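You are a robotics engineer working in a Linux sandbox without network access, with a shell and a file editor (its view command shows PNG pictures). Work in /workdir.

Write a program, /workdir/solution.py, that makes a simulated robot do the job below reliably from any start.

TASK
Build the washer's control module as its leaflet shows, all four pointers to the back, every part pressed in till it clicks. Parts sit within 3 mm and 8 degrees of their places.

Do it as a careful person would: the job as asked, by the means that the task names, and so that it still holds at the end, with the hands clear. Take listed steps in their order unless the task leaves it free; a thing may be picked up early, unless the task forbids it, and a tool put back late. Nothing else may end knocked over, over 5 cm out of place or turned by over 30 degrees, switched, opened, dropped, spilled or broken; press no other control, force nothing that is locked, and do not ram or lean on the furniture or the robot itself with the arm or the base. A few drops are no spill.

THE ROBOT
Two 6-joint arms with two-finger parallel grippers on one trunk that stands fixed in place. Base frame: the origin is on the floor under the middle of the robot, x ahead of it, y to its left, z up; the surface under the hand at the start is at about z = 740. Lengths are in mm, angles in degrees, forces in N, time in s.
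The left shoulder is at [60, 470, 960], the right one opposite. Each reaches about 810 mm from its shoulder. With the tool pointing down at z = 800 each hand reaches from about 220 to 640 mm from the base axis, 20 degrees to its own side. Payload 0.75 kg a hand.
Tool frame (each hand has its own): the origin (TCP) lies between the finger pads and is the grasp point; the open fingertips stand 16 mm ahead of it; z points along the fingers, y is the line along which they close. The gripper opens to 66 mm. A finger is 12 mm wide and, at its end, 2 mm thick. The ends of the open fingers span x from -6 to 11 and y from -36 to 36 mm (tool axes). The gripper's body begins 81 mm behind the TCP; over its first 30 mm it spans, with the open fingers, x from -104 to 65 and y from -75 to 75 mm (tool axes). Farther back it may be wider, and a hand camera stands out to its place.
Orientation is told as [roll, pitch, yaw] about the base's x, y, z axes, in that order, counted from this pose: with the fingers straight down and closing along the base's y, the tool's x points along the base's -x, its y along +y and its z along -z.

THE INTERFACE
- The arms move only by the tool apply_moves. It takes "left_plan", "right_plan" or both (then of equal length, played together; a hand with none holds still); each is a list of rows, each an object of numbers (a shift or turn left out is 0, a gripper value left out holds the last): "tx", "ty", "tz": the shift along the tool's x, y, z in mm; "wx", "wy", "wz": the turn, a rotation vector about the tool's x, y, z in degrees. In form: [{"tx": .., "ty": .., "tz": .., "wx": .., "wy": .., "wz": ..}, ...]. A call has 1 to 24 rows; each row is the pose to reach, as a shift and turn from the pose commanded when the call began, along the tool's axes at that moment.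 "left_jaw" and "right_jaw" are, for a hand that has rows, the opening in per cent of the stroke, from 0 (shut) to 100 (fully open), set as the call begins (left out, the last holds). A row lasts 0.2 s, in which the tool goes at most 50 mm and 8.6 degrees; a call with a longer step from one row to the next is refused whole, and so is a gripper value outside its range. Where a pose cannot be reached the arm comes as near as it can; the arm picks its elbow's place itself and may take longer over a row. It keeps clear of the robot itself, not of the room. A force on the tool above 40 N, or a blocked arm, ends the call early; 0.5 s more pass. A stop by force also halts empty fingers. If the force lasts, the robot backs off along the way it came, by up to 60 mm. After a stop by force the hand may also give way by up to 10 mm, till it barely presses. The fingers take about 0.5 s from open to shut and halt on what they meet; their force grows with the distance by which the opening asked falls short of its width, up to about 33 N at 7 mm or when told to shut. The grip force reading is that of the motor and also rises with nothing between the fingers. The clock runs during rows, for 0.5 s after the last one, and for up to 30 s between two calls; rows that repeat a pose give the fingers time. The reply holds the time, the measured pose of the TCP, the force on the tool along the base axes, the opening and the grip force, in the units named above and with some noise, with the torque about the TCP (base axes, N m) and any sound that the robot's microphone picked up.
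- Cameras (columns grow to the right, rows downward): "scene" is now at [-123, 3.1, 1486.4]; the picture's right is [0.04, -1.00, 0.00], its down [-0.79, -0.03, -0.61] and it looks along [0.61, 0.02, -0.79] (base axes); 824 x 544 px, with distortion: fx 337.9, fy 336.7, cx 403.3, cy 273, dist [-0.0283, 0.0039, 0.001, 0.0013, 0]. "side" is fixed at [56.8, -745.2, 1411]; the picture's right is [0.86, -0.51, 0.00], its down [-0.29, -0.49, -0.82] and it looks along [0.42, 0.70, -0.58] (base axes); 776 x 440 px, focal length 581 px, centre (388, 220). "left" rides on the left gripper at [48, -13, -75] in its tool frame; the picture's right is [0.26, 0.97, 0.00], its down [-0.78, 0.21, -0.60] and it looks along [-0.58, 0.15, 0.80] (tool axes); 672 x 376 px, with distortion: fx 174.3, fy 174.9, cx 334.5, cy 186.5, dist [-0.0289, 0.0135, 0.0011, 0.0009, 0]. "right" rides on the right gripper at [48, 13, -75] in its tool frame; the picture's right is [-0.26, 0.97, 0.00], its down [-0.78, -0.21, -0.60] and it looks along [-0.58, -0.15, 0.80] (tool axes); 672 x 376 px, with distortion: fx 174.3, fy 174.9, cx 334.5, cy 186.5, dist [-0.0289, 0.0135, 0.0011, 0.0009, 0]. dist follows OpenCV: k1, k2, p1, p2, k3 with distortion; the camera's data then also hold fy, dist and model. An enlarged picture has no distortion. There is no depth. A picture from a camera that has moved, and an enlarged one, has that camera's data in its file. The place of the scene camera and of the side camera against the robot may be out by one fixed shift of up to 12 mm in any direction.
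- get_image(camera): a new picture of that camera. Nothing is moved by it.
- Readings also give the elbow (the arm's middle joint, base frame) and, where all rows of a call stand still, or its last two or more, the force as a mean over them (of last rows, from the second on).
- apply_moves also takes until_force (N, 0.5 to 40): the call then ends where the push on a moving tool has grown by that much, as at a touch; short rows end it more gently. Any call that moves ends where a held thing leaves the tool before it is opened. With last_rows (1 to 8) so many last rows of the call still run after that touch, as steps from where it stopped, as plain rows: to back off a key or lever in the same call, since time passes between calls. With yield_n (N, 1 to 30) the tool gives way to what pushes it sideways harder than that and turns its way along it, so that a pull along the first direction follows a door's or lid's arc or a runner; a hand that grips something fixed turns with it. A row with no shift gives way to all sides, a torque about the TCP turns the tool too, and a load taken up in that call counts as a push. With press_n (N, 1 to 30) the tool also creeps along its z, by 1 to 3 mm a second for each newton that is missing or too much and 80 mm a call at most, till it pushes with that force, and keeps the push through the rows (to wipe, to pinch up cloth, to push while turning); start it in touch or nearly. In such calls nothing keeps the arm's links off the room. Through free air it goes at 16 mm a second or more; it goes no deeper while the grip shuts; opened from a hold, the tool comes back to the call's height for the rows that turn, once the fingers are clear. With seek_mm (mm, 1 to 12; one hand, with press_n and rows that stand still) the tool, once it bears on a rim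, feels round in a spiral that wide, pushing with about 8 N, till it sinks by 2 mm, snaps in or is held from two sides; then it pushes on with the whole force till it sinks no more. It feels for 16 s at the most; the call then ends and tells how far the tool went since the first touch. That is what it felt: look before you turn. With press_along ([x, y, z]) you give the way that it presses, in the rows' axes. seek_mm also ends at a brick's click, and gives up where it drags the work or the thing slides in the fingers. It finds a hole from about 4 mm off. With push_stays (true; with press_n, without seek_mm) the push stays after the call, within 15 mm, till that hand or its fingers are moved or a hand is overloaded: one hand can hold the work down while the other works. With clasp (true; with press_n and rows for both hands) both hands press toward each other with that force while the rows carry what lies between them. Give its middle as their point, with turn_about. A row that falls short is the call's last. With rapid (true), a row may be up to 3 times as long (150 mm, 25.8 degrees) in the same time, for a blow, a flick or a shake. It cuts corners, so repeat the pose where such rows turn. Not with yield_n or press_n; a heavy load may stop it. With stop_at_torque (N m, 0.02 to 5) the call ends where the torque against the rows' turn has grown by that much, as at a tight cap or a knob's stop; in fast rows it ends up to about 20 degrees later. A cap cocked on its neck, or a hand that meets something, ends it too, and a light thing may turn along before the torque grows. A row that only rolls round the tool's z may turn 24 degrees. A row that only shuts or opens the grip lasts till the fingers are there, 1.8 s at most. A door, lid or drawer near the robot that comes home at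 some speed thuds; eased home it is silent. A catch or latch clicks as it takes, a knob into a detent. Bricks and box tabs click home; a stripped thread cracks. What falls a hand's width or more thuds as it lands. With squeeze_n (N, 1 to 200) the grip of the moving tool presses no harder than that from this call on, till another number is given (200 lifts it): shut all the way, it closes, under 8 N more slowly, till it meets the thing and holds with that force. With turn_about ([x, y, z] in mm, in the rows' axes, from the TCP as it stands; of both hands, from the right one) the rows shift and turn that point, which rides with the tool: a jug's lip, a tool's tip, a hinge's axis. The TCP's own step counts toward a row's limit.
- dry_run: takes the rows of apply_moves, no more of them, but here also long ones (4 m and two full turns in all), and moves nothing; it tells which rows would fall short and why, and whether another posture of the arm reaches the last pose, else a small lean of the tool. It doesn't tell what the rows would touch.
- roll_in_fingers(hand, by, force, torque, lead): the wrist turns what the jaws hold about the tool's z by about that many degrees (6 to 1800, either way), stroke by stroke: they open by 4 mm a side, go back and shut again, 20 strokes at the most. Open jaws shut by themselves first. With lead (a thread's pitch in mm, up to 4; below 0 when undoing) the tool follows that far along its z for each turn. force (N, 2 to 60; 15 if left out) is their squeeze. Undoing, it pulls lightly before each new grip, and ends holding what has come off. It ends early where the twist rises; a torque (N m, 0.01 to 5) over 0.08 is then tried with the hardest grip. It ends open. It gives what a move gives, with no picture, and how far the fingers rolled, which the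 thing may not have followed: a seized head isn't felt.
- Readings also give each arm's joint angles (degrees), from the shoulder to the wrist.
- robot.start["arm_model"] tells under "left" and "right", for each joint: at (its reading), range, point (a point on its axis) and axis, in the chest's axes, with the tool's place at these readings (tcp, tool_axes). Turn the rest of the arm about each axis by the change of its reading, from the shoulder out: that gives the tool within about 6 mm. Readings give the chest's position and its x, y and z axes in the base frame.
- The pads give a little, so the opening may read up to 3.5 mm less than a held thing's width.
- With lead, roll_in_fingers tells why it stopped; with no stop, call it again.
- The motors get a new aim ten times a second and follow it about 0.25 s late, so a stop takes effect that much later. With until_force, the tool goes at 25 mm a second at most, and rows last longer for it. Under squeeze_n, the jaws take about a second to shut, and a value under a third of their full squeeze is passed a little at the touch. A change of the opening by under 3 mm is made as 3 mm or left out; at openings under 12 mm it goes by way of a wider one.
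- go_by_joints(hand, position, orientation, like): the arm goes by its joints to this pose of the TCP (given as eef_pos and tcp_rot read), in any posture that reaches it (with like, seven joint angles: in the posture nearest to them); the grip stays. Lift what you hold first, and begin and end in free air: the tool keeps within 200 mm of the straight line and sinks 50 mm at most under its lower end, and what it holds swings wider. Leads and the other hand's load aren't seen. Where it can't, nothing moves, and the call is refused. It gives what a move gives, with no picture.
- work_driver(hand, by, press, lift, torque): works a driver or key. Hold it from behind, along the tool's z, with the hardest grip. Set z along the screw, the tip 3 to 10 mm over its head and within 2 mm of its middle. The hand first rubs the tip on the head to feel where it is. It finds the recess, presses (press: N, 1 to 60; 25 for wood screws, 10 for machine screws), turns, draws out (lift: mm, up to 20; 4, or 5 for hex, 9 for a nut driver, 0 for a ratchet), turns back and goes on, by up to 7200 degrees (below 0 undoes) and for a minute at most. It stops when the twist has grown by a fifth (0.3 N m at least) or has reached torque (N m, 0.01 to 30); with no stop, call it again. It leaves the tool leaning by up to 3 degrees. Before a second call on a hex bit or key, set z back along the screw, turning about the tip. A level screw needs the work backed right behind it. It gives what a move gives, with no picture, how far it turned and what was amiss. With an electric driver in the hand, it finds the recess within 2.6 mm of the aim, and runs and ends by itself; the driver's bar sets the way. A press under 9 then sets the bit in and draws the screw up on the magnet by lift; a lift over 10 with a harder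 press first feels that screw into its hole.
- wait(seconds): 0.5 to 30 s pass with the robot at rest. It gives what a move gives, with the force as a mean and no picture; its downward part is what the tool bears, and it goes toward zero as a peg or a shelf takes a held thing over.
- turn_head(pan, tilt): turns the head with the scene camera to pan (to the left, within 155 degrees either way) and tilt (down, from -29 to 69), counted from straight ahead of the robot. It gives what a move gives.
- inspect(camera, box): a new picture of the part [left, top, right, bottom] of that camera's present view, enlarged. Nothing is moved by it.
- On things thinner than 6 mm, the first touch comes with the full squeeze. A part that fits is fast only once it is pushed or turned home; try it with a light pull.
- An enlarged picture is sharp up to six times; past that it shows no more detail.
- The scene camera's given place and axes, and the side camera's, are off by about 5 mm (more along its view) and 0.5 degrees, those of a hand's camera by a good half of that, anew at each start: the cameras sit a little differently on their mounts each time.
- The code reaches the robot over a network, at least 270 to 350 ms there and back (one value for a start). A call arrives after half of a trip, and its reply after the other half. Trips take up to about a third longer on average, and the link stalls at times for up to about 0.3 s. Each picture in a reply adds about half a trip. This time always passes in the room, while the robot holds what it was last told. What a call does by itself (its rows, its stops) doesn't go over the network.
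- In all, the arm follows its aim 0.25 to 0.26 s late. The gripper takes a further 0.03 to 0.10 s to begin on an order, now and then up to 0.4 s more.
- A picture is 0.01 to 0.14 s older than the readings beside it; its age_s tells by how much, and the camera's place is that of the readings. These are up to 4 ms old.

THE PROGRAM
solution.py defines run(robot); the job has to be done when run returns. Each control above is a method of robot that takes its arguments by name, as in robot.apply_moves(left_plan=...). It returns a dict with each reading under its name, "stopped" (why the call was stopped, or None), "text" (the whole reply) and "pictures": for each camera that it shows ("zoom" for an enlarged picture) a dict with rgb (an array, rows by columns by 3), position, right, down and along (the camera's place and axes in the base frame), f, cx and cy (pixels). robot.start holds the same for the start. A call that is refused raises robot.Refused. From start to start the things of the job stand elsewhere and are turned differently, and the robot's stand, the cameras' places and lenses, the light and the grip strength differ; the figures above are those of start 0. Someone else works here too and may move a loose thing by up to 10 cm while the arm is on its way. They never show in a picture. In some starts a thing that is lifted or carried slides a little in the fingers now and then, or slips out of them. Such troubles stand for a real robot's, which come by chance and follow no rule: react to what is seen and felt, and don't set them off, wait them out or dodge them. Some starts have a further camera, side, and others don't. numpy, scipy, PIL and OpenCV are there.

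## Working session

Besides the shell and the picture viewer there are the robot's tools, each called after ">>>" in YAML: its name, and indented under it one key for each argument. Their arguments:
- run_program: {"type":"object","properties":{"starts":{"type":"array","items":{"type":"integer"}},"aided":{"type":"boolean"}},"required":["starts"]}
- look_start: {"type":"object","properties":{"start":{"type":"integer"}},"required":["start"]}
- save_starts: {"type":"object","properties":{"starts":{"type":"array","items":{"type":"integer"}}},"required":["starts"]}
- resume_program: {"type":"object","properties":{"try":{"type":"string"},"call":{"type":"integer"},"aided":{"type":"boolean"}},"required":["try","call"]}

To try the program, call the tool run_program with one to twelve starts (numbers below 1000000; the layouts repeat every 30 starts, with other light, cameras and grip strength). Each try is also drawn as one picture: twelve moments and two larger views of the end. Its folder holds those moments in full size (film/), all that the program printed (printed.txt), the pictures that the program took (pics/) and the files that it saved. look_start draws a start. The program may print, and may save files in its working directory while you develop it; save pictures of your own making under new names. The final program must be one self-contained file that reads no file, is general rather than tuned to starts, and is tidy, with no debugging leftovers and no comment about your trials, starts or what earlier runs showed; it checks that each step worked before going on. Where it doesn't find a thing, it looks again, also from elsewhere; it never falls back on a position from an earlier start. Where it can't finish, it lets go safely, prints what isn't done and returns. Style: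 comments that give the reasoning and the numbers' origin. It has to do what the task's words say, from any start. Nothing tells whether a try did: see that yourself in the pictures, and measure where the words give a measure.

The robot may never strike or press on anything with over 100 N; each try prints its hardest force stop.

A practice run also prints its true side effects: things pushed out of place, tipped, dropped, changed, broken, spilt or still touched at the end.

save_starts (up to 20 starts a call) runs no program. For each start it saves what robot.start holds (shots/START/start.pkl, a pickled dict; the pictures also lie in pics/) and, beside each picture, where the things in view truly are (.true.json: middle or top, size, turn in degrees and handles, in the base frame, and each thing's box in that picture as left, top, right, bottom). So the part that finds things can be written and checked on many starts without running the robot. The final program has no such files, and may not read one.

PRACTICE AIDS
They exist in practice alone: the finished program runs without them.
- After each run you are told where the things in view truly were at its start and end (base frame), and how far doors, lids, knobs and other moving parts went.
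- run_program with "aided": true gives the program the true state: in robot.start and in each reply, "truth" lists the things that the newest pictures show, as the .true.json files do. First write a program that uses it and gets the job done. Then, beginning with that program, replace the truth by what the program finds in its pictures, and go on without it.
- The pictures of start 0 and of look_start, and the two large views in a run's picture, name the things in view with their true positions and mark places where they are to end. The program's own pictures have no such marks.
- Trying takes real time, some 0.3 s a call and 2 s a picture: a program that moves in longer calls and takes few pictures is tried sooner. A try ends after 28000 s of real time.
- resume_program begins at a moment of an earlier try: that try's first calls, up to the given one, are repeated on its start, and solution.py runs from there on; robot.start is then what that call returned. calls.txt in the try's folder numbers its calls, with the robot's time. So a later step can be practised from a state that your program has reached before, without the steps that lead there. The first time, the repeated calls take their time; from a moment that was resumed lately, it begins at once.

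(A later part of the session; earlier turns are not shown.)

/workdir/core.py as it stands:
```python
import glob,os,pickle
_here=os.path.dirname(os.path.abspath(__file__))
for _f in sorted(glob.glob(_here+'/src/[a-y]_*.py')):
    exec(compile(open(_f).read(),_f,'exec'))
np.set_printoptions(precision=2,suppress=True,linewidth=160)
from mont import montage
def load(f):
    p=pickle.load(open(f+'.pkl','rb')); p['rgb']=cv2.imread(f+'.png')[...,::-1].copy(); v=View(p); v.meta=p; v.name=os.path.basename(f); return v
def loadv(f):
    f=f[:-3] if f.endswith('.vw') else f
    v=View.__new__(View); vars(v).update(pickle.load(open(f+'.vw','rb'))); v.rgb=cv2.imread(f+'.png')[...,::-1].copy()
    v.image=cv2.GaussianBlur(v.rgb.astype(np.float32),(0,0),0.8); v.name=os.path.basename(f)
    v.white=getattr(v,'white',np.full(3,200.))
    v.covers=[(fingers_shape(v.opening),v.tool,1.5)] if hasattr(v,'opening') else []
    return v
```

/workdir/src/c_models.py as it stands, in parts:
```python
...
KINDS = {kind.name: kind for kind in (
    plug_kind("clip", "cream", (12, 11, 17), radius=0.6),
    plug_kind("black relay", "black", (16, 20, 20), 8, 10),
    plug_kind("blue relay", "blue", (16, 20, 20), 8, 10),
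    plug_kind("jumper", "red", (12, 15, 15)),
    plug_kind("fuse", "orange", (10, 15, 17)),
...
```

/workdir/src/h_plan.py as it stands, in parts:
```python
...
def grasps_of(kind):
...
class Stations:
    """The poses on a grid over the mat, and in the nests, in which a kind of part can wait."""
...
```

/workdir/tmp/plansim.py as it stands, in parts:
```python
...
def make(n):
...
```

```bash
cd /workdir; (awk '/PLAN\[1433 /,/PLACE\[1537/' runs/027_start9/log.txt; awk '/PLACE\[1737 /,/SURVEY 2332/' runs/027_start9/log.txt) | grep -v "shot\|follow \|settle\|sink 4\|forgets\|doubtful\|press 10\|press 8\|find \| at \[[- 0-9.]*\] opening" | cut -c1-140 | sed 's/^ *//' | awk '/^(dip|sink)/{printf " | %s", $0; next} {printf "\n%s", $0}' | sed 's/  */ /g'
```

```text
PLAN[1433 2836s] held black relay left 3.2 at [33. 90. 9.] lean 29>60 close Y tip [ 3.6 -0.1 14.1] -> main board [-73. 28. 26.]
hold 0.89 [-1.52 0.01 -0.1 -0.49 0.64 -0.29] | 0.94 [-2.02 -0.03 -0.34 -0.54 -0.86 -2.07] open 18.5
locate main board 0.88 [ 0.57 0.16 -1.27 -1. -0.3 -0.03]
try (0, 0) [-0.17 0.3 10.06] F [-1. 1. -1.] | dip [ 0.01 -0.14 8.04] F [-2. 4. 4.] | sink 7 [-0.3 -0.2 6.37] F [-1. 2. 9.] | sink 11 [-0.6 -0.28 5.67] F [ 1. -1. 12.]
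hold 0.91 [-1.83 0.07 -0.14 -0.36 0.97 -0.28] | 0.95 [-1.51 0.1 -0.25 -0.19 -0.95 -1.81] open 18.5
locate main board 0.87 [-2.46 2.04 -1.11 -1.09 -0.37 0.1 ]
try (0, 0) [-0.18 0.98 9.77] F [ 0. 0. -1.] | dip [-0.17 0.06 7.48] F [-2. 4. 5.] | sink 7 [-0.41 -0.16 6.1 ] F [0. 1. 7.] | sink 11 [-0.33 -0.1 5.33] F [-0. -1. 12.]
try (0, 1.3) [ 0.49 -0.84 9.63] F [-0. 2. -1.] | dip [ 0.66 -1.3 7.82] F [-1. 3. 4.] | sink 7 [ 0.52 -1.25 6.23] F [ 0. -0. 7.] | sink 11 [ 0.35 -1.37 5.75] F [-4. 4. 14.]
try (0, -1.3) [-0.12 2.34 9.27] F [-1. 1. -0.] | dip [0.09 2. 8.07] F [-2. 5. 6.] | sink 7 [-0.25 2.16 8.05] F [-2. 2. 9.]
hold 0.94 [-1.88 -0.09 -0.07 -0.38 1.02 -0.33] | 0.96 [-1.36 -0.02 -0.16 -0.4 -0.97 -1.16] open 18.5
locate main board 0.89 [-1.8 1.76 -1.35 -1.16 -0.21 0.11]
try (0, 0) [-0.47 1.21 10.07] F [ 0. 0. -1.] | dip [-1.07 0.05 7.68] F [-2. 5. 5.] | sink 7 [-1.19 0.11 6.72] F [0. 1. 8.] | sink 11 [-0.89 0.13 6.21] F [ 0. -0. 11.]
try (1.8, 0) [-2.62 1.09 10.65] F [-0. 1. 0.] | dip [-2.66 0.43 8.43] F [-3. 4. 5.] | sink 7 [-2.77 0.63 8.37] F [-2. -1. 8.]
try (-1.8, 0) [ 1.69 0.35 10.37] F [-1. 3. -1.] | dip [ 1.53 -0.51 8.59] F [-0. 3. 3.] | sink 7 [ 0.84 -0.02 7.38] F [ 1. -0. 8.]
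hold 0.94 [-1.9 -0.04 -0.04 -0.26 1. -0.28] | 0.93 [-2.3 -0.05 -0.45 -0.33 -1.88 -0.93] open 18.5
locate main board 0.89 [-0.17 0.09 -1.21 -1.07 -0.33 -0.12]
try (0, 0) [ 0.13 1.09 10.17] F [ 1. -0. -1.] | dip [-0.15 0.3 7.47] F [-1. 5. 4.] | sink 7 [-0.37 0.07 6.21] F [ 0. -1. 6.] | sink 11 [-0.53 0.13 5.33] F [-1. 0. 10.]
press 15 0 [ 0.01 -0.07 -0.51] [-0. 2. 15.] 0
press 18 0 [ 0.01 0.03 -0.41] [ 0. -1. 17.] 0
press 18 2 [-0.39 0.06 -1.52] [-2. 2. 17.] 0
pressed False [ 0.15 0.15 3.86 -1.14 0.26 -0.72]
punch left lean 0 price 0.0
locate main board 0.87 [ 0.18 -0.34 -0.84 -0.71 -0.69 0.08]
in seat 0.94 [ 0.37 -0.47 0.64 -0.85 0.23 -1.24]
touch [-0.48 1.59 2.87] [ 2. -1. 7.]
press 15 0 [ 0.1 0.2 -0.21] [ 1. -1. 18.] 0
press 21 0 [-0.2 0.4 -0.91] [ 4. -4. 19.] 0
press 26 0 [-0.41 0.9 -2.01] [-0. -0. 21.] 0
[1535 apply_moves] ['heard: snap']
press 26 2 [ 0.18 0.39 -3.63] [ 8. -8. 27.] 1
PLACE[1537 3026s cpu 193] black relay (6.0, -58.0, 10.5)
PLACE[1737 3460s cpu 215] jumper (-14.0, 78.0, 10.5)
PLAN[1737 3460s] pick jumper left 3.0 at [-173. 193. 6.] lean 45>45 close Y tip [0. 0. 9.5] -> main board [-98. 52. 26.]
hold 0.89 [0.36 0. 0.19 0. 0.83 0.01] | 1.00 [ 0.72 0. 1.86 0. 2.31 -0.01] open 13.3
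PLAN[1748 3489s] held jumper left 0.9 at [-174. 193. 5.] lean 47>43 close Y tip [-1. -0. 8.6] -> main board [-98. 52. 26.]
hold 0.98 [-0.07 -0.11 -0.35 -0.03 -0.95 -0.11] | 0.98 [-0.2 -0.03 -1.12 -0.2 -1.51 0.01] open 13.3
locate main board 0.90 [ 0.75 0.23 -0.85 -0.3 -0.21 0.5 ]
try (0, 0) [-0.52 0.58 8.76] F [ 0. -1. -0.] | dip [-0.44 0.03 5.45] F [-2. 4. 4.] | sink 7 [-0.52 -0.1 4.07] F [-1. 2. 9.] | sink 11 [-0.87 0.02 2.78] F [ 0. -0. 11.]
press 15 0 [-0. 0.03 -0.32] [ 1. -2. 15.] 0
press 18 0 [-0.01 0.04 -0.43] [ 0. -1. 16.] 0
press 18 2 [ 0.09 0.14 -1.74] [ 0. -4. 17.] 0
pressed False [-0.77 0.04 1. -1.48 0.71 -0.74]
punch left lean 0 price 0.0
locate main board 0.87 [-0.35 -0.01 -1.47 -0.3 -0.54 -0.39]
in seat 0.95 [-0.21 0.24 1.26 -0.04 -2.88 -1.12]
touch [-0.04 1.44 0.88] [-1. 1. 7.]
press 15 0 [-0.01 0.3 -0.31] [ 2. -3. 17.] 0
[1775 apply_moves] ['heard: snap']
press 21 0 [-0.21 0.59 -2.52] [ 1. -1. 17.] 1
PLACE[1777 3550s cpu 216] fuse (14.0, -78.0, 10.5)
PLAN[1777 3550s] pick fuse right 12.7 at [-208. -63. 5.] lean 15>15 close Y tip [0. 0. 6.5] -> mat [ 39. -231. 5.]
hold 0.71 [-0.33 0.19 -0.5 0.2 -0.97 0.03] | 0.92 [ 0.98 0.27 0.49 -0.38 1.18 2.15] open 13.3
PLAN[1792 3588s] held fuse right 11.4 at [-208. -64. 5.] lean 10>14 close Y tip [-1.6 -0.3 6.2] -> mat [ 39. -231. 5.]
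hold 0.79 [ 0.69 0.09 0.43 0.28 -0.91 0.06] | 0.93 [ 0.39 0.17 -0.95 0.59 -15.61 -0.86] open 13.3
PLAN[1795 3597s] held fuse right 11.9 at [-208. -64. 5.] lean 26>29 close Y tip [ 0. -0.4 7.4] -> mat [-151. -186. 5.]
hold 0.94 [ 0.23 0.08 -0.04 -0.09 0.06 0.04] | 0.93 [ 0.14 0.07 0.05 -0.21 1.65 0.15] open 13.3
set down [ 1.97 1.07 -0.49 0.13 -0.14 -0.33]
PLAN[1803 3615s] pick fuse right 3.8 at [-155. -179. 5.] lean 38>52 close Y tip [0. 0. 8.5] -> main board [ -67. -104. 26.]
hold 0.82 [-0.34 0.09 -0.14 0.06 -1.34 -0.07] | 0.94 [ 1.59 -0.16 0.33 0.41 -2.82 -0.4 ] open 13.3
PLAN[1815 3641s] held fuse right 1.5 at [-156. -178. 3.] lean 37>55 close Y tip [0.7 0.2 8.8] -> main board [ -67. -104. 26.]
hold 0.88 [-0.02 -0.04 -0.01 -0.13 -1.27 0.03] | 0.93 [-1.39 0.17 -0.61 -0.61 2.93 -0.92] open 13.3
locate main board 0.77 [-0.01 0.55 -0.55 -0.44 -0.29 0.31]
try (0, 0) [-0.07 -0.57 9.22] F [-0. 2. 0.] | dip [-0.59 0.42 7.71] F [-1. -3. 6.] | sink 7 [-0.97 1.33 7.13] F [-2. -1. 10.]
hold 0.85 [ 0.42 -0.08 0.15 -0.03 -0.5 0.04] | 0.97 [-3.26 0.4 -1.85 -0.79 -0.34 -1.71] open 13.3
locate main board 0.78 [-0.11 -0.59 -0.98 -0.46 -0.21 0.05]
try (0, 0) [-0.75 -0.26 8.7 ] F [ 2. 1. -1.] | dip [-0.37 0.74 6.98] F [-4. -5. 9.] | sink 7 [-0.7 2.35 6.21] F [-5. -4. 14.]
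try (0, 1.3) [-0.47 -1.64 9.08] F [-1. -1. 0.] | dip [-0.58 -0.36 6.56] F [-2. -3. 8.] | sink 7 [-0.97 0.17 6.4 ] F [-3. -2. 12.]
try (0, -1.3) [0.16 1.7 8.69] F [ 0. -1. -0.] | dip [0.24 2.37 6.06] F [-3. -4. 6.] | sink 7 [-0.32 2.17 6.14] F [-2. -3. 13.]
hold 0.95 [ 0.12 -0.04 -0.02 0.12 0.07 -0.05] | 0.94 [ 0.51 -0.05 0.01 0.33 0.09 -0.53] open 13.3
locate main board 0.76 [-0.1 0.21 -1.07 -0.49 -0.23 -0.01]
try (0, 0) [-0.51 -0.77 10.21] F [ 0. -0. -1.] | dip [-0.44 0.11 6.28] F [-2. -4. 7.] | sink 7 [-1.11 1.58 5.72] F [-1. -2. 8.] | sink 11 [-1.08 1.66 5.76] F [ 1. -0. 13.]
try (1.8, 0) [-1.77 0.31 9.09] F [-1. -1. 0.] | dip [-1. 1.15 6.13] F [-3. -5. 6.] | sink 7 [-1.57 0.85 5.8 ] F [-0. -2. 12.] | sink 11 [-1.52 0.95 5.85] F [ 1. -1. 14.]
try (-1.8, 0) [ 1.41 -0.72 10.09] F [-0. -0. -1.] | dip [1.59 0.2 6.97] F [-2. -4. 5.] | sink 7 [1.69 2.03 6.1 ] F [-4. -5. 12.]
hold 0.94 [-0.08 -0.06 -0.07 0.04 0.06 -0.05] | 0.96 [-1.46 0.02 -0.15 0.36 0.12 -0.17] open 13.3
locate main board 0.76 [ 0.1 0.12 -0.81 -0.43 -0.22 -0.01]
try (0, 0) [-0.35 -0.45 9.57] F [-0. -2. -0.] | dip [-0.03 0.38 6.33] F [-3. -4. 6.] | sink 7 [-1.16 1.8 5.76] F [-2. -2. 8.] | sink 11 [-1.18 1.86 5.81] F [-2. -1. 14.]
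try (1.5, 2) [-1.67 -2.25 8.96] F [-1. -1. -1.] | dip [-1.13 -1.25 6.12] F [-3. -3. 9.] | sink 7 [-1.76 0.94 5.21] F [ 1. -1. 10.] | sink 11 [-1.75 1.09 5.13] F [ 0. -1. 13.]
try (-1.5, -2) [1.24 1.14 8.65] F [ 1. 2. -1.] | dip [1.74 2.23 6.3 ] F [-2. -4. 5.] | sink 7 [1.2 2.95 6.16] F [-2. -2. 11.]
try (-1.5, 2) [ 0.61 -2.99 10.01] F [ 1. 4. -1.] | dip [ 0.97 -2.34 7.39] F [-1. -2. 5.] | sink 7 [-0.09 1.13 5.89] F [-6. -7. 13.]
try (1.5, -2) [-2.35 1.45 10.38] F [ 0. -2. -0.] | dip [-1.8 2.48 6.14] F [-1. -2. 4.] | sink 7 [-2.01 2.59 6.08] F [-1. -2. 12.]
TROUBLE the fuse does not go into its seat
follows housing 0.90 [-0.11 -0.4 -0.61 -0.78 -0.03 -0.43]
SURVEY 1942 missing {'black relay': 1}
follows housing 0.90 [ 0.01 -0. -0.61 -0.79 -0.04 -0. ]
SURVEY 1948 missing {'black relay': 1}
PLACE[1948 3861s cpu 226] fuse (14.0, -78.0, 10.5)
PLAN[1948 3861s] held fuse right 1.5 at [-193. -560. 231.] lean 2>55 close Y tip [ 4.1 -0.1 10.7] -> main board [ -67. -104. 26.]
hold 0.90 [ 0.28 0. -0.16 0.17 -0.05 -0.07] | 0.91 [ 0.69 -0.02 -0.12 0.47 -0.02 -0.71] open 13.3
locate main board 0.79 [ 0.02 0.4 -0.79 -0.55 -0.18 0.4 ]
try (0, 0) [-0.38 -1. 9.32] F [ 0. 2. -1.] | dip [-0.3 -0.1 6.4] F [-2. -3. 6.] | sink 7 [-1.31 0.6 5.97] F [-2. -3. 11.]
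hold 0.92 [ 0.09 0. -0.16 0.17 -0.04 -0.06] | 0.93 [-1.8 0.1 -0.26 0.33 -0.06 -0.18] open 13.3
locate main board 0.81 [-0.27 -0.04 -0.93 -0.55 -0.17 0.04]
try (0, 0) [-0.56 -0.68 9.08] F [-1. -1. -0.] | dip [-0.48 0.1 6.95] F [-2. -4. 7.] | sink 7 [-1.21 1.83 6.17] F [-3. -3. 14.]
try (0, 1.3) [-0.91 -1.94 9.61] F [ 0. -0. -1.] | dip [-0.81 -1.3 7.2 ] F [-2. -3. 7.] | sink 7 [-0.86 -0.67 6.65] F [-5. -5. 15.]
try (0, -1.3) [-0.17 0.75 9.18] F [-0. 1. 0.] | dip [0.25 1.8 6.04] F [-2. -3. 5.] | sink 7 [-0.08 1.83 6.02] F [-2. -2. 10.]
hold 0.93 [ 0.26 -0.01 -0.15 0.06 0. -0.11] | 0.93 [ 0.68 -0.02 -0.11 0.17 0.03 -0.91] open 13.3
locate main board 0.80 [ 0.4 -0.03 -0.87 -0.52 -0.21 -0.05]
try (0, 0) [-0.48 -0.14 8.66] F [ 0. -2. -0.] | dip [-0.46 1.33 6.04] F [-3. -4. 6.] | sink 7 [-0.68 1.23 6.02] F [-2. -2. 11.]
try (1.8, 0) [-1.95 -0.39 8.93] F [ 0. -0. 0.] | dip [-1.18 0.08 5.58] F [-1. -2. 3.] | sink 7 [-2.3 0.15 4.03] F [ 2. -0. 9.]
press 15 0 [ 0.52 -0.19 -2.21] [ 3. 3. 11.] 0
press 18 0 [ 0.52 -0.2 -2.71] [ 4. 4. 18.] 0
press 18 2 [ 0.13 -0.46 -3.42] [ 7. 4. 12.] 0
pressed False [-2.66 0.32 0.51 0.84 -0.33 -0.14]
punch right lean 0 price 0.0
locate main board 0.87 [-0.01 -0.45 -0.96 -0.73 -0.05 -0.2 ]
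in seat 0.99 [ 1.47 -0.98 -1.09 -2.67 4.91 0.42]
touch [-2.69 -0.51 1.84] [-2. -2. 7.]
[2018 apply_moves] ['heard: snap']
press 15 0 [ 0.39 -0.63 -2.32] [ 2. 0. 15.] 1
follows housing 0.92 [-0.16 0.22 -0.61 -0.79 -0.04 -0.19]
SURVEY 2030 missing {}
PLACE[2030 4017s cpu 230] green key (-14.0, -16.0, 9.5)
PLAN[2030 4017s] pick green key right 3.3 at [-191. -306. 6.] lean 37>52 close Y tip [0. 0. 5.5] -> knob board [-170. -44. 25.]
hold 0.73 [ 0.07 -0.09 -0.1 -0.05 -1.27 -0.02] | 1.00 [-0.49 -0.04 -0. -0.09 -9.43 -0.39] open 16.6
PLAN[2043 4048s] held green key right 10.5 at [-191. -306. 6.] lean 29>28 close Y tip [1.9 0. 4.9] -> mat [ 33. -220. 6.]
hold 0.97 [-0.31 -0.01 -0.04 -0.04 0.11 -0.01] | 0.98 [-0.8 0.05 0.05 -0.13 1.32 0. ] open 16.6
set down [-1.47 -0.24 -0. -0.01 0.09 0.07]
PLAN[2050 4066s] pick green key right 3.1 at [ 33. -225. 7.] lean 37>52 close Y tip [0. 0. 5.5] -> knob board [-170. -44. 25.]
PLAN[2055 4074s] pick green key right 4.4 at [ 33. -227. 6.] lean 39>60 close Y tip [0. 0. 5.5] -> knob board [-170. -44. 25.]
hold 0.84 [ 0.01 0.02 0.27 0.14 -0.28 -0.07] | 0.99 [-0.48 0.08 0.26 0.39 0.41 -0.84] open 17.0
PLAN[2064 4091s] held green key right 1.5 at [ 33. -226. 5.] lean 39>59 close Y tip [ 0.1 -0. 5.6] -> knob board [-170. -44. 25.]
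hold 0.90 [-0.2 -0. 0. 0.04 -0.18 -0.05] | 0.99 [-1.71 0.2 0.66 0.1 9.21 -0.34] open 17.0
locate knob board 0.94 [ 0.62 0.53 -1.31 -0.74 -0.3 -0.14]
try (0, 0) [ 0.05 -1.72 9.67] F [ 0. -0. -1.] | dip [ 1.09 -0.77 6.64] F [-2. -6. 6.] | sink 7 [ 0.95 -0.84 6.67] F [-1. -4. 13.]
hold 0.95 [-0.16 0.03 -0.04 -0.14 0.57 -0.05] | 0.95 [-0.43 0.07 -0.08 -0.26 0.77 -0.31] open 16.6
locate knob board 0.94 [-0.23 -0.18 -1.27 -0.74 -0.06 0.15]
try (0, 0) [ 0.34 -0.88 8.49] F [-1. -2. -1.] | dip [ 0.71 -0.55 6.56] F [-2. -8. 7.] | sink 7 [ 0.72 -1.04 6.7 ] F [-2. -4. 14.]
try (0, 1.3) [-0.26 -2.02 8.59] F [ 0. 1. -1.] | dip [ 0.42 -1.79 6.28] F [-1. -5. 6.] | sink 7 [-0.33 -2.64 6.32] F [-1. -4. 12.]
try (0, -1.3) [-0.26 0.93 8.98] F [ 1. 1. -2.] | dip [-0.32 1.39 6.78] F [-2. -5. 6.] | sink 7 [-0.16 1.4 6.81] F [-0. -1. 10.]
hold 0.98 [-0.18 0. -0.01 -0.21 0.59 -0.07] | 0.97 [-0.51 0.04 -0.07 -0.5 0.79 -0.35] open 16.6
locate knob board 0.94 [-0.2 -0.03 -1.49 -0.76 0.03 -0.02]
try (0, 0) [ 0.07 -0.76 9.28] F [ 0. -0. -0.] | dip [ 0.64 -0.42 6.67] F [-1. -4. 7.] | sink 7 [-0. -0.73 6.71] F [-1. -4. 11.]
try (1.8, 0) [-2.39 -1.02 10.14] F [ 1. 0. -1.] | dip [-2.16 0.05 6.31] F [-1. -4. 3.] | sink 7 [-3.44 0.02 4.34] F [ 2. -0. 7.]
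[2138 apply_moves] ['heard: snap']
press 15 0 [ 0.24 -0.23 -4.41] [-1. 2. 15.] 1
pressed True [-3.74 0.24 -0.15 0.69 0.34 0.38]
PLACE[2142 4228s cpu 238] yellow key (-14.0, -44.0, 9.5)
PLAN[2142 4228s] pick yellow key right 14.0 at [-149. -270. 6.] lean 0>0 close Y tip [0. 0. 5.5] -> mat [ 33. -220. 6.]
hold 0.91 [-0.27 0.17 0.08 0.07 -0.15 0.04] | 0.86 [-3.91 -0.2 -1.48 0.28 7.43 0.17] open 16.6
PLAN[2151 4247s] held yellow key right 11.7 at [-149. -270. 7.] lean 0>0 close Y tip [ 0.2 -0.2 4.5] -> mat [ 33. -220. 6.]
hold 0.72 [-0.38 0.15 0.04 -0.03 -0.66 0.01] | 0.95 [-5.15 -0.48 -2.02 0.14 7.58 0.21] open 16.6
set down [-2.14 1.08 -0.26 0.26 0.16 -0.21]
PLAN[2158 4263s] pick yellow key right 4.7 at [ 32. -225. 7.] lean 37>52 close Y tip [0. 0. 5.5] -> knob board [-169. -71. 25.]
hold 0.97 [ 0.33 -0.32 0.05 -0.16 -0.35 -0.04] | 0.95 [-6.2 0.54 -1.08 -0.42 6.2 -0.33] open 16.6
PLAN[2169 4288s] held yellow key right 2.8 at [ 33. -227. 7.] lean 39>53 close Y tip [-0.1 0.3 6.4] -> knob board [-169. -71. 25.
hold 0.85 [-0.11 -0.21 -0.05 -0.06 0.52 0.02] | 0.96 [-3.31 0.22 -0.58 -0.03 3.76 -0.58] open 16.6
locate knob board 0.93 [ 0.51 0.23 -1.12 -0.67 0.02 0.07]
try (0, 0) [-0.26 -1.1 9.94] F [ 1. -0. -1.] | dip [ 0.17 -0.11 6.32] F [-3. -3. 7.] | sink 7 [-0.33 -0.36 6.39] F [-2. -1. 11.]
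hold 0.98 [ 0.23 -0.06 -0.03 -0.05 -0.17 0. ] | 0.97 [ 0.75 -0.12 0.08 -0.05 -0.3 0.14] open 16.6
locate knob board 0.93 [-0.06 0.03 -0.92 -0.65 -0.28 0.08]
try (0, 0) [-0.42 -0.71 9.47] F [-0. 0. -0.] | dip [ 0.02 -0.18 6.46] F [-2. -3. 5.] | sink 7 [-1.6 0.38 4.78] F [ 2. -2. 8.]
[2191 apply_moves] ['heard: snap'] | sink 11 [-1.98 0.45 0.5 ] F [5. 3. 4.]
pressed True [-2.05 0.3 0.3 0.66 0.32 0.92]
PLACE[2195 4334s cpu 243] blue key (-14.0, -72.0, 9.5)
PLAN[2195 4334s] pick blue key left 5.5 at [-133. 237. 6.] lean 30>60 close Y tip [3. 0. 5.5] -> knob board [-168. -99. 25.]
hold 0.88 [-0.49 0.14 -0.02 0.23 -0.06 -0.02] | 0.86 [-1.74 -0.03 -0.08 0.8 0.24 -0.13] open 17.0
PLAN[2209 4364s] held blue key left 12.2 at [-133. 236. 6.] lean 28>30 close Y tip [ 3.5 -0.1 6.2] -> mat [ 37. 229. 6.]
hold 0.87 [ 0.26 0.16 0.29 0.24 -1.53 0.03] | 0.94 [ 1.12 0.25 0.37 0.82 -1.71 0.08] open 17.0
set down [ 1.06 -0.49 -0.68 0.12 -0.14 0.21]
PLAN[2218 4387s] pick blue key left 4.8 at [ 34. 225. 6.] lean 38>52 close Y tip [0. 0. 5.5] -> knob board [-168. -99. 25.]
hold 0.79 [ 0.52 0.13 0.4 -0.03 -1.41 -0.01] | 0.83 [ 2.03 0.37 0.5 0.04 -4.18 -0.25] open 17.0
PLAN[2227 4402s] held blue key left 2.9 at [ 34. 225. 6.] lean 35>54 close Y tip [-0.3 -0.1 4.4] -> knob board [-168. -99. 25.]
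hold 0.82 [-0.12 -0.02 -0.13 0.07 0.72 -0.03] | 0.95 [ 2.74 0.12 0.61 0. -4.53 0.87] open 17.0
locate knob board 0.89 [-0.45 -0.18 -1.46 -1.01 -0.12 -0.26]
try (0, 0) [0.4 0.89 9.36] F [ 0. 0. -0.] | dip [0.1 0.28 7.47] F [-2. 7. 6.] | sink 7 [0.15 0.15 7.49] F [-3. 4. 9.]
hold 0.96 [-0.05 0.22 -0. 0.1 0.02 -0.02] | 0.96 [-0.08 0.25 -0.01 0.28 0.04 -0.61] open 17.0
locate knob board 0.90 [-0.28 0.11 -1.19 -0.93 -0.02 0.22]
try (0, 0) [-0.27 0.9 9.48] F [-0. 0. -2.] | dip [-0.34 0.29 7.27] F [-2. 11. 6.] | sink 7 [-0.52 0.41 7.22] F [-2. -3. 12.]
try (0, 1.3) [ 0.27 -0.43 8.78] F [ 0. -0. -1.] | dip [ 0.57 -1.01 7.28] F [-2. 7. 7.] | sink 7 [ 0.44 -1.11 7.12] F [-0. -6. 8.]
try (0, -1.3) [-0.07 2.46 9.25] F [0. 2. 0.] | dip [-0.08 1.92 7.25] F [-2. 5. 5.] | sink 7 [-0.18 1.88 7.28] F [-2. 0. 10.]
hold 0.97 [ 0.02 0.27 0.01 0.11 -0. -0.03] | 0.97 [ 0.11 0.31 0.02 0.33 0.02 -0.7 ] open 16.6
locate knob board 0.90 [ 0.23 -0.36 -1.18 -1.02 -0.02 -0.17]
try (0, 0) [0.03 0.81 9.17] F [ 0. 0. -2.] | dip [-0.08 0.17 7.27] F [-1. 6. 5.] | sink 7 [-0.06 0.09 7.2 ] F [-0. 4. 9.]
try (1.8, 0) [-2.13 1.07 9.98] F [ 0. 1. -1.] | dip [-2. 0.57 7.37] F [-2. 10. 6.] | sink 7 [-1.99 0.47 7.3 ] F [-2. 2. 11.]
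try (-1.8, 0) [2.04 1.18 9.48] F [-0. -3. -2.] | dip [2. 0.15 6.69] F [-1. 4. 3.] | sink 7 [2.49 0.1 3.88] F [-0. 2. 7.]
[2294 apply_moves] ['heard: snap']
pressed True [ 2.87 0.05 0.66 -0.42 -0.1 0.24]
PLACE[2298 4529s cpu 249] display (2.0, 16.0, 10.5)
PLAN[2298 4529s] pick display left 0.6 at [-110. 294. 15.] lean 1>0 close Y tip [0. 0. 6.5] -> knob board [-154. -11. 26.]
hold 0.99 [ 0.39 0.13 -0.81 0.13 1.32 -0.01] | 0.99 [ 0.47 0.24 -1.02 0.67 1.42 0.23] open 26.6
PLAN[2307 4548s] held display left 0.0 at [-109. 293. 15.] lean 1>1 close Y tip [-0.1 -0.1 8. ] -> knob board [-154. -11. 26.]
hold 0.94 [ 0.31 0.13 -0.76 0.1 1.85 -0.15] | 0.94 [ 0.38 0.18 -0.96 0.37 1.97 -0.06] open 26.6
locate knob board 0.89 [ 0.01 0.06 -1.39 -0.94 0.15 -0.05]
try (0, 0) [ 0.77 -0.66 10.28] F [-4. 5. -1.] | dip [ 0.97 -0.21 7.67] F [-1. 1. 4.] | sink 7 [ 0.35 -0.05 5.34] F [-3. 3. 9.] | sink 11 [ 0.45 -0.12 3.72] F [ 2. -3. 14.]
press 15 0 [ 0. -0. -0.5] [ 0. -1. 15.] 0
press 18 0 [-0.1 0.1 -1.91] [ 3. -6. 16.] 0
[2320 apply_moves] ['heard: snap']
press 18 2 [-0.12 0.19 -3.54] [ 4. -5. 19.] 1
pressed True [ 0.16 0.01 0.21 1.28 0.17 -0.11]
follows housing 0.92 [-0.1 -0.26 -0.59 -0.73 -0.05 0.18]
SURVEY 2332 missing {}
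```

```bash
cd /workdir/runs/027_start9; python - <<'E'
import cv2,numpy as np
a=cv2.imread('s1061_survey.jpg'); b=cv2.imread('s1282_survey.jpg'); print(a.shape)
g=lambda x:cv2.cvtColor(x,cv2.COLOR_BGR2GRAY)
o=np.dstack([g(a),g(a),g(b)])
cv2.imwrite('/workdir/tmp/m.png',cv2.resize(np.vstack([b,o]),None,fx=.7,fy=.7,interpolation=cv2.INTER_AREA))
E
```

```text
(816, 2304, 3)
```

View /workdir/tmp/m.png

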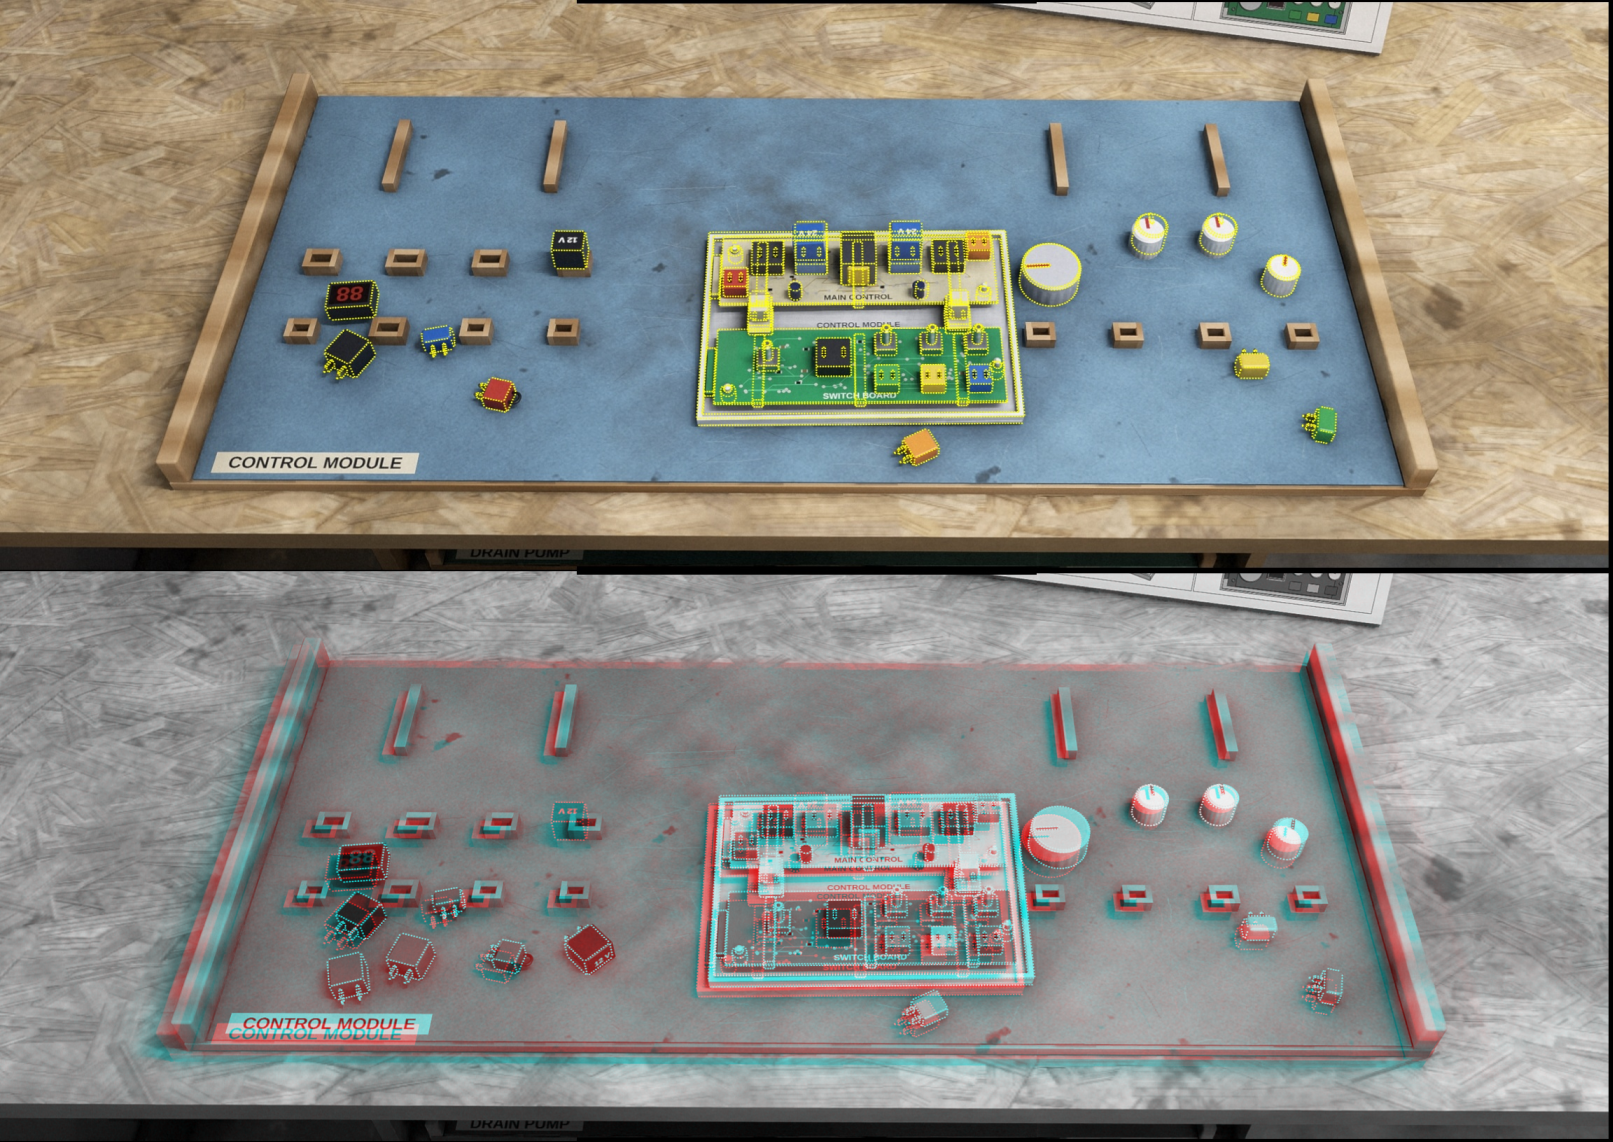

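```bash
cd /workdir/runs/027_start9; grep "follows housing\|locate housing" log.txt | head -32 | cut -c1-100; python - <<'E'
import cv2,numpy as np
ims=[cv2.imread('s%04d_survey.jpg'%n)[200:700,950:1750] for n in (230,304,488,547)]
cv2.imwrite('/workdir/tmp/m.png',np.vstack([np.hstack(ims[:2]),np.hstack(ims[2:])]))
E
```

```text
follows housing 0.94 [-0.23  0.    0.23  0.04 -0.03  0.03]
    locate housing 0.88 [ 0.01  0.01 -0.09 -0.05  0.09 -0.01]
    locate housing 0.88 [-0.01 -0.18 -0.2  -0.05  0.06 -0.05]
follows housing 0.94 [-0.01 -0.06  0.05  0.03 -0.04 -0.07]
    locate housing 0.98 [-0.04  0.41  0.15 -0.03  0.04  0.05]
    locate housing 0.85 [ 1.97  0.47 -0.01 -0.08 -0.22  0.28]
    locate housing 0.95 [-2.78  0.52  0.04  0.11 -0.17  0.12]
follows housing 0.95 [-0.84 -0.97  0.13 -0.01 -0.16  0.15]
    locate housing 0.96 [-0.2  -0.5   0.14 -0.07 -0.   -0.32]
    locate housing 0.98 [-2.27 -6.24  0.33  0.04 -0.2   2.05]
    locate housing 0.48 [ 4.79 -4.46  0.29 -1.28 -1.57 -2.94]
follows housing 0.94 [ -4.95 -13.77   0.25   0.02  -0.14   0.91]
    locate housing 0.94 [ 0.64 -0.33  0.38 -0.1   0.   -0.12]
    locate housing 0.94 [-1.88 -7.83  0.16 -0.04  0.03 -2.49]
    locate housing 0.93 [-0.71 -0.18  0.14 -0.04  0.   -0.83]
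    locate housing 0.93 [ 0.1  -0.11  0.41 -0.01  0.    0.02]
    locate housing 0.93 [-0.05 -0.15  0.17 -0.08  0.09 -0.06]
follows housing 0.95 [-0.36  0.11  0.11  0.   -0.15 -0.2 ]
follows housing 0.94 [-0.   -0.    0.11  0.   -0.15 -0.  ]
    locate housing 0.97 [-0.27 -0.47  0.35 -0.06 -0.14 -0.18]
    locate housing 0.42 [-27.13  14.39   0.31   5.15   8.1    6.13]
follows housing 0.94 [-7.88  6.75 -0.81 -0.79 -0.09  1.07]
    locate housing 0.93 [ 1.13 -0.34 -1.14 -0.68  0.02 -0.16]
    locate housing 0.93 [-0.09  0.34 -1.15 -0.78  0.    0.01]
    locate housing 0.93 [ 0.33  0.1  -1.08 -0.69 -0.04 -0.04]
    locate housing 0.92 [-0.31 -0.08 -1.03 -0.72 -0.04  0.03]
follows housing 0.94 [-1.24 -0.33 -0.75 -0.82 -0.08  0.17]
    locate housing 0.95 [ 0.5  -0.22 -1.08 -0.98 -0.1  -0.05]
    locate housing 0.94 [ 0.73 -0.77 -0.19 -1.1  -0.22  0.07]
    locate housing 0.94 [-0.71  0.67 -1.03 -0.92 -0.08 -0.05]
    locate housing 0.93 [ 0.53 -0.63  0.1  -1.11 -0.16  0.07]
follows housing 0.94 [-0.99  0.9  -0.7  -0.81 -0.07 -0.03]
```

View /workdir/tmp/m.png

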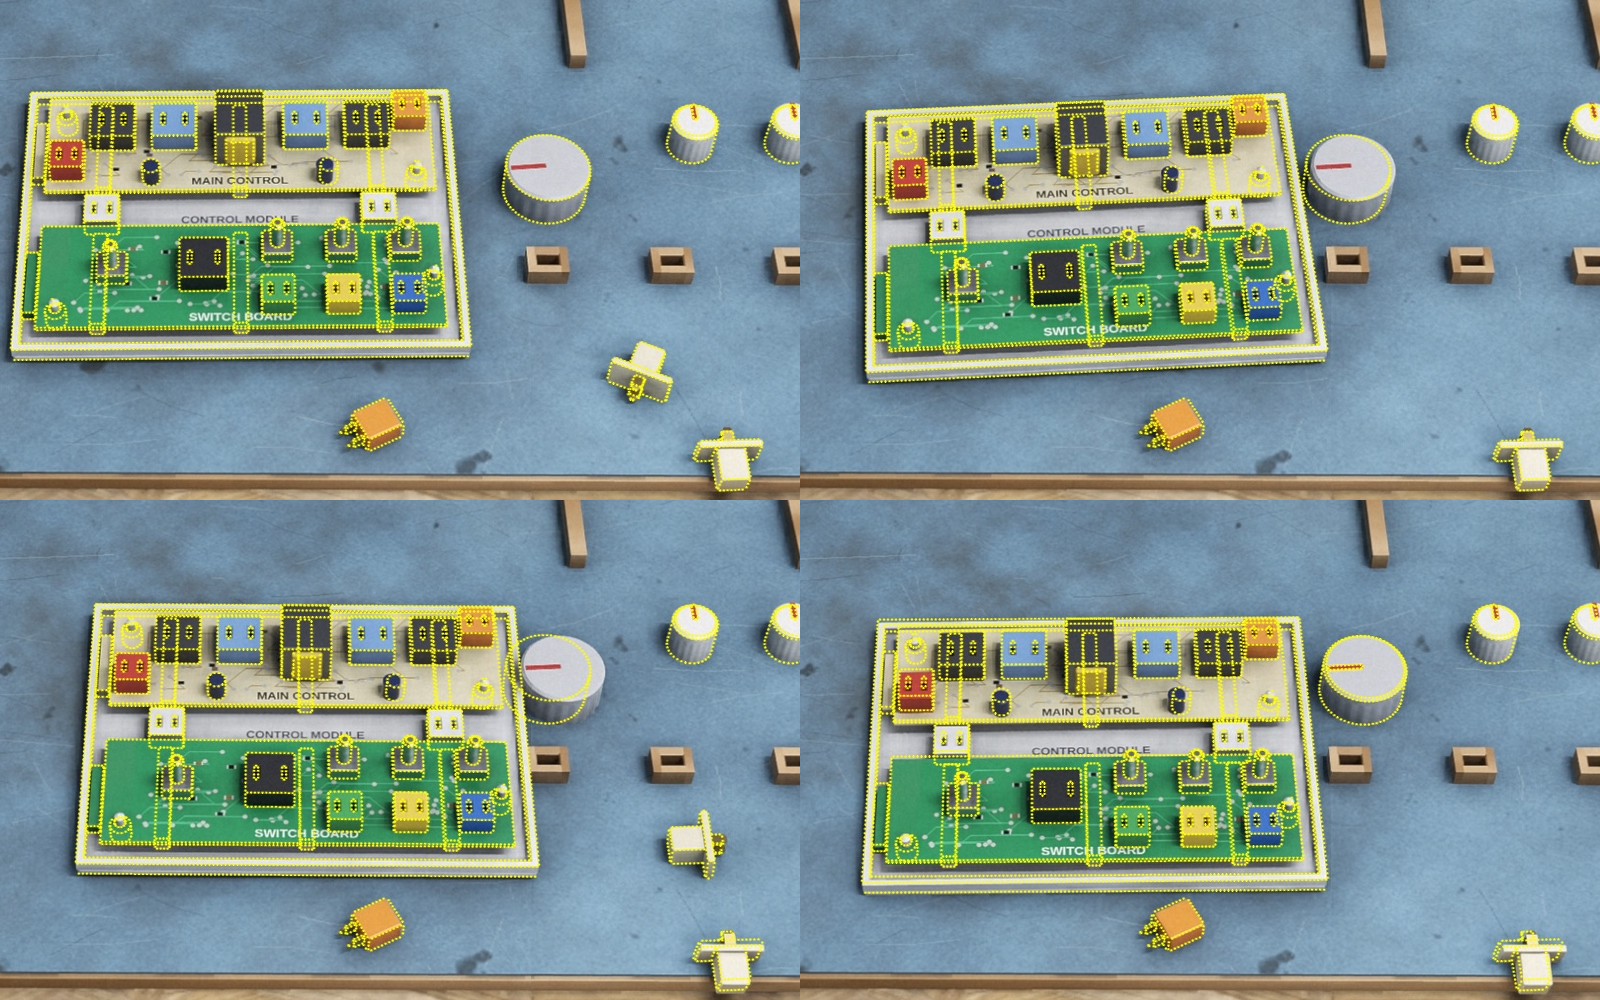

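```bash
cd /workdir; cp -r src src_ctx7a; cat > tmp/mem.py <<'E'
from plansim import *
import resource
job=make(0); print('base',resource.getrusage(0).ru_maxrss/1e3)
for k in ('clip','black relay','green key','knob','display'):
    t=time.time(); g=grasps_of(KINDS[k]); t1=time.time(); s=Stations(KINDS[k],job.arms,job.bench)
    print(k,len(g.poses),s.table.shape,np.isfinite(s.table).any((0,1)).sum(),np.isfinite(s.table).mean().round(3),'%.1f %.1f'%(t1-t,time.time()-t1),resource.getrusage(0).ru_maxrss/1e3)
E
cd tmp; python mem.py; free -m; cat ../runs/027_start9/pics/1131_zoom.json | head -c 600; ls ../runs/027_start9/pics | grep -v "zoom" | head
```

```text
base 130.0
clip 1474 (1438, 2, 1474) 1059 0.04 0.2 3.5 156.596
black relay 1020 (1434, 2, 1020) 658 0.053 0.1 2.0 186.368
green key 984 (1438, 2, 984) 625 0.051 0.1 2.2 186.368
knob 886 (1424, 2, 886) 613 0.128 0.2 2.2 186.368
display 1020 (2138, 2, 1020) 666 0.085 0.1 2.8 197.908
               total        used        free      shared  buff/cache   available
Mem:            3984         318        3574          13         319        3666
Swap:              0           0           0
{"position": [432.5, 334.6, 805.5], "right": [0.4132, -0.8935, -0.1757], "down": [-0.0601, -0.2193, 0.9738], "along": [-0.9086, -0.3919, -0.1443], "f": 526.3, "cx": 327.5, "cy": 343.7, "age_s": 0.08}000_left.json
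000_left.png
000_right.json
000_right.png
000_scene.json
000_scene.png
000_side.json
000_side.png
005_scene.json
005_scene.png
```

```bash
cd /workdir; wc -l src/*.py xdev.py; cat mk.sh; df -h . | tail -1
```

```text
    83 src/a_geo.py
   102 src/b_shape.py
   233 src/c_models.py
   281 src/d_view.py
   316 src/e_arm.py
   189 src/f_bench.py
   430 src/g_parts.py
   250 src/h_plan.py
   359 src/i_hands.py
   281 src/j_job.py
   102 xdev.py
  2626 total
#!/bin/bash
# experiment build: all src pieces + dev helpers + given experiment file
cat src/[a-y]_*.py xdev.py "$@" > solution.py; python -m py_compile solution.py
/dev/vda        252G  2.7G   79G   4% /
```

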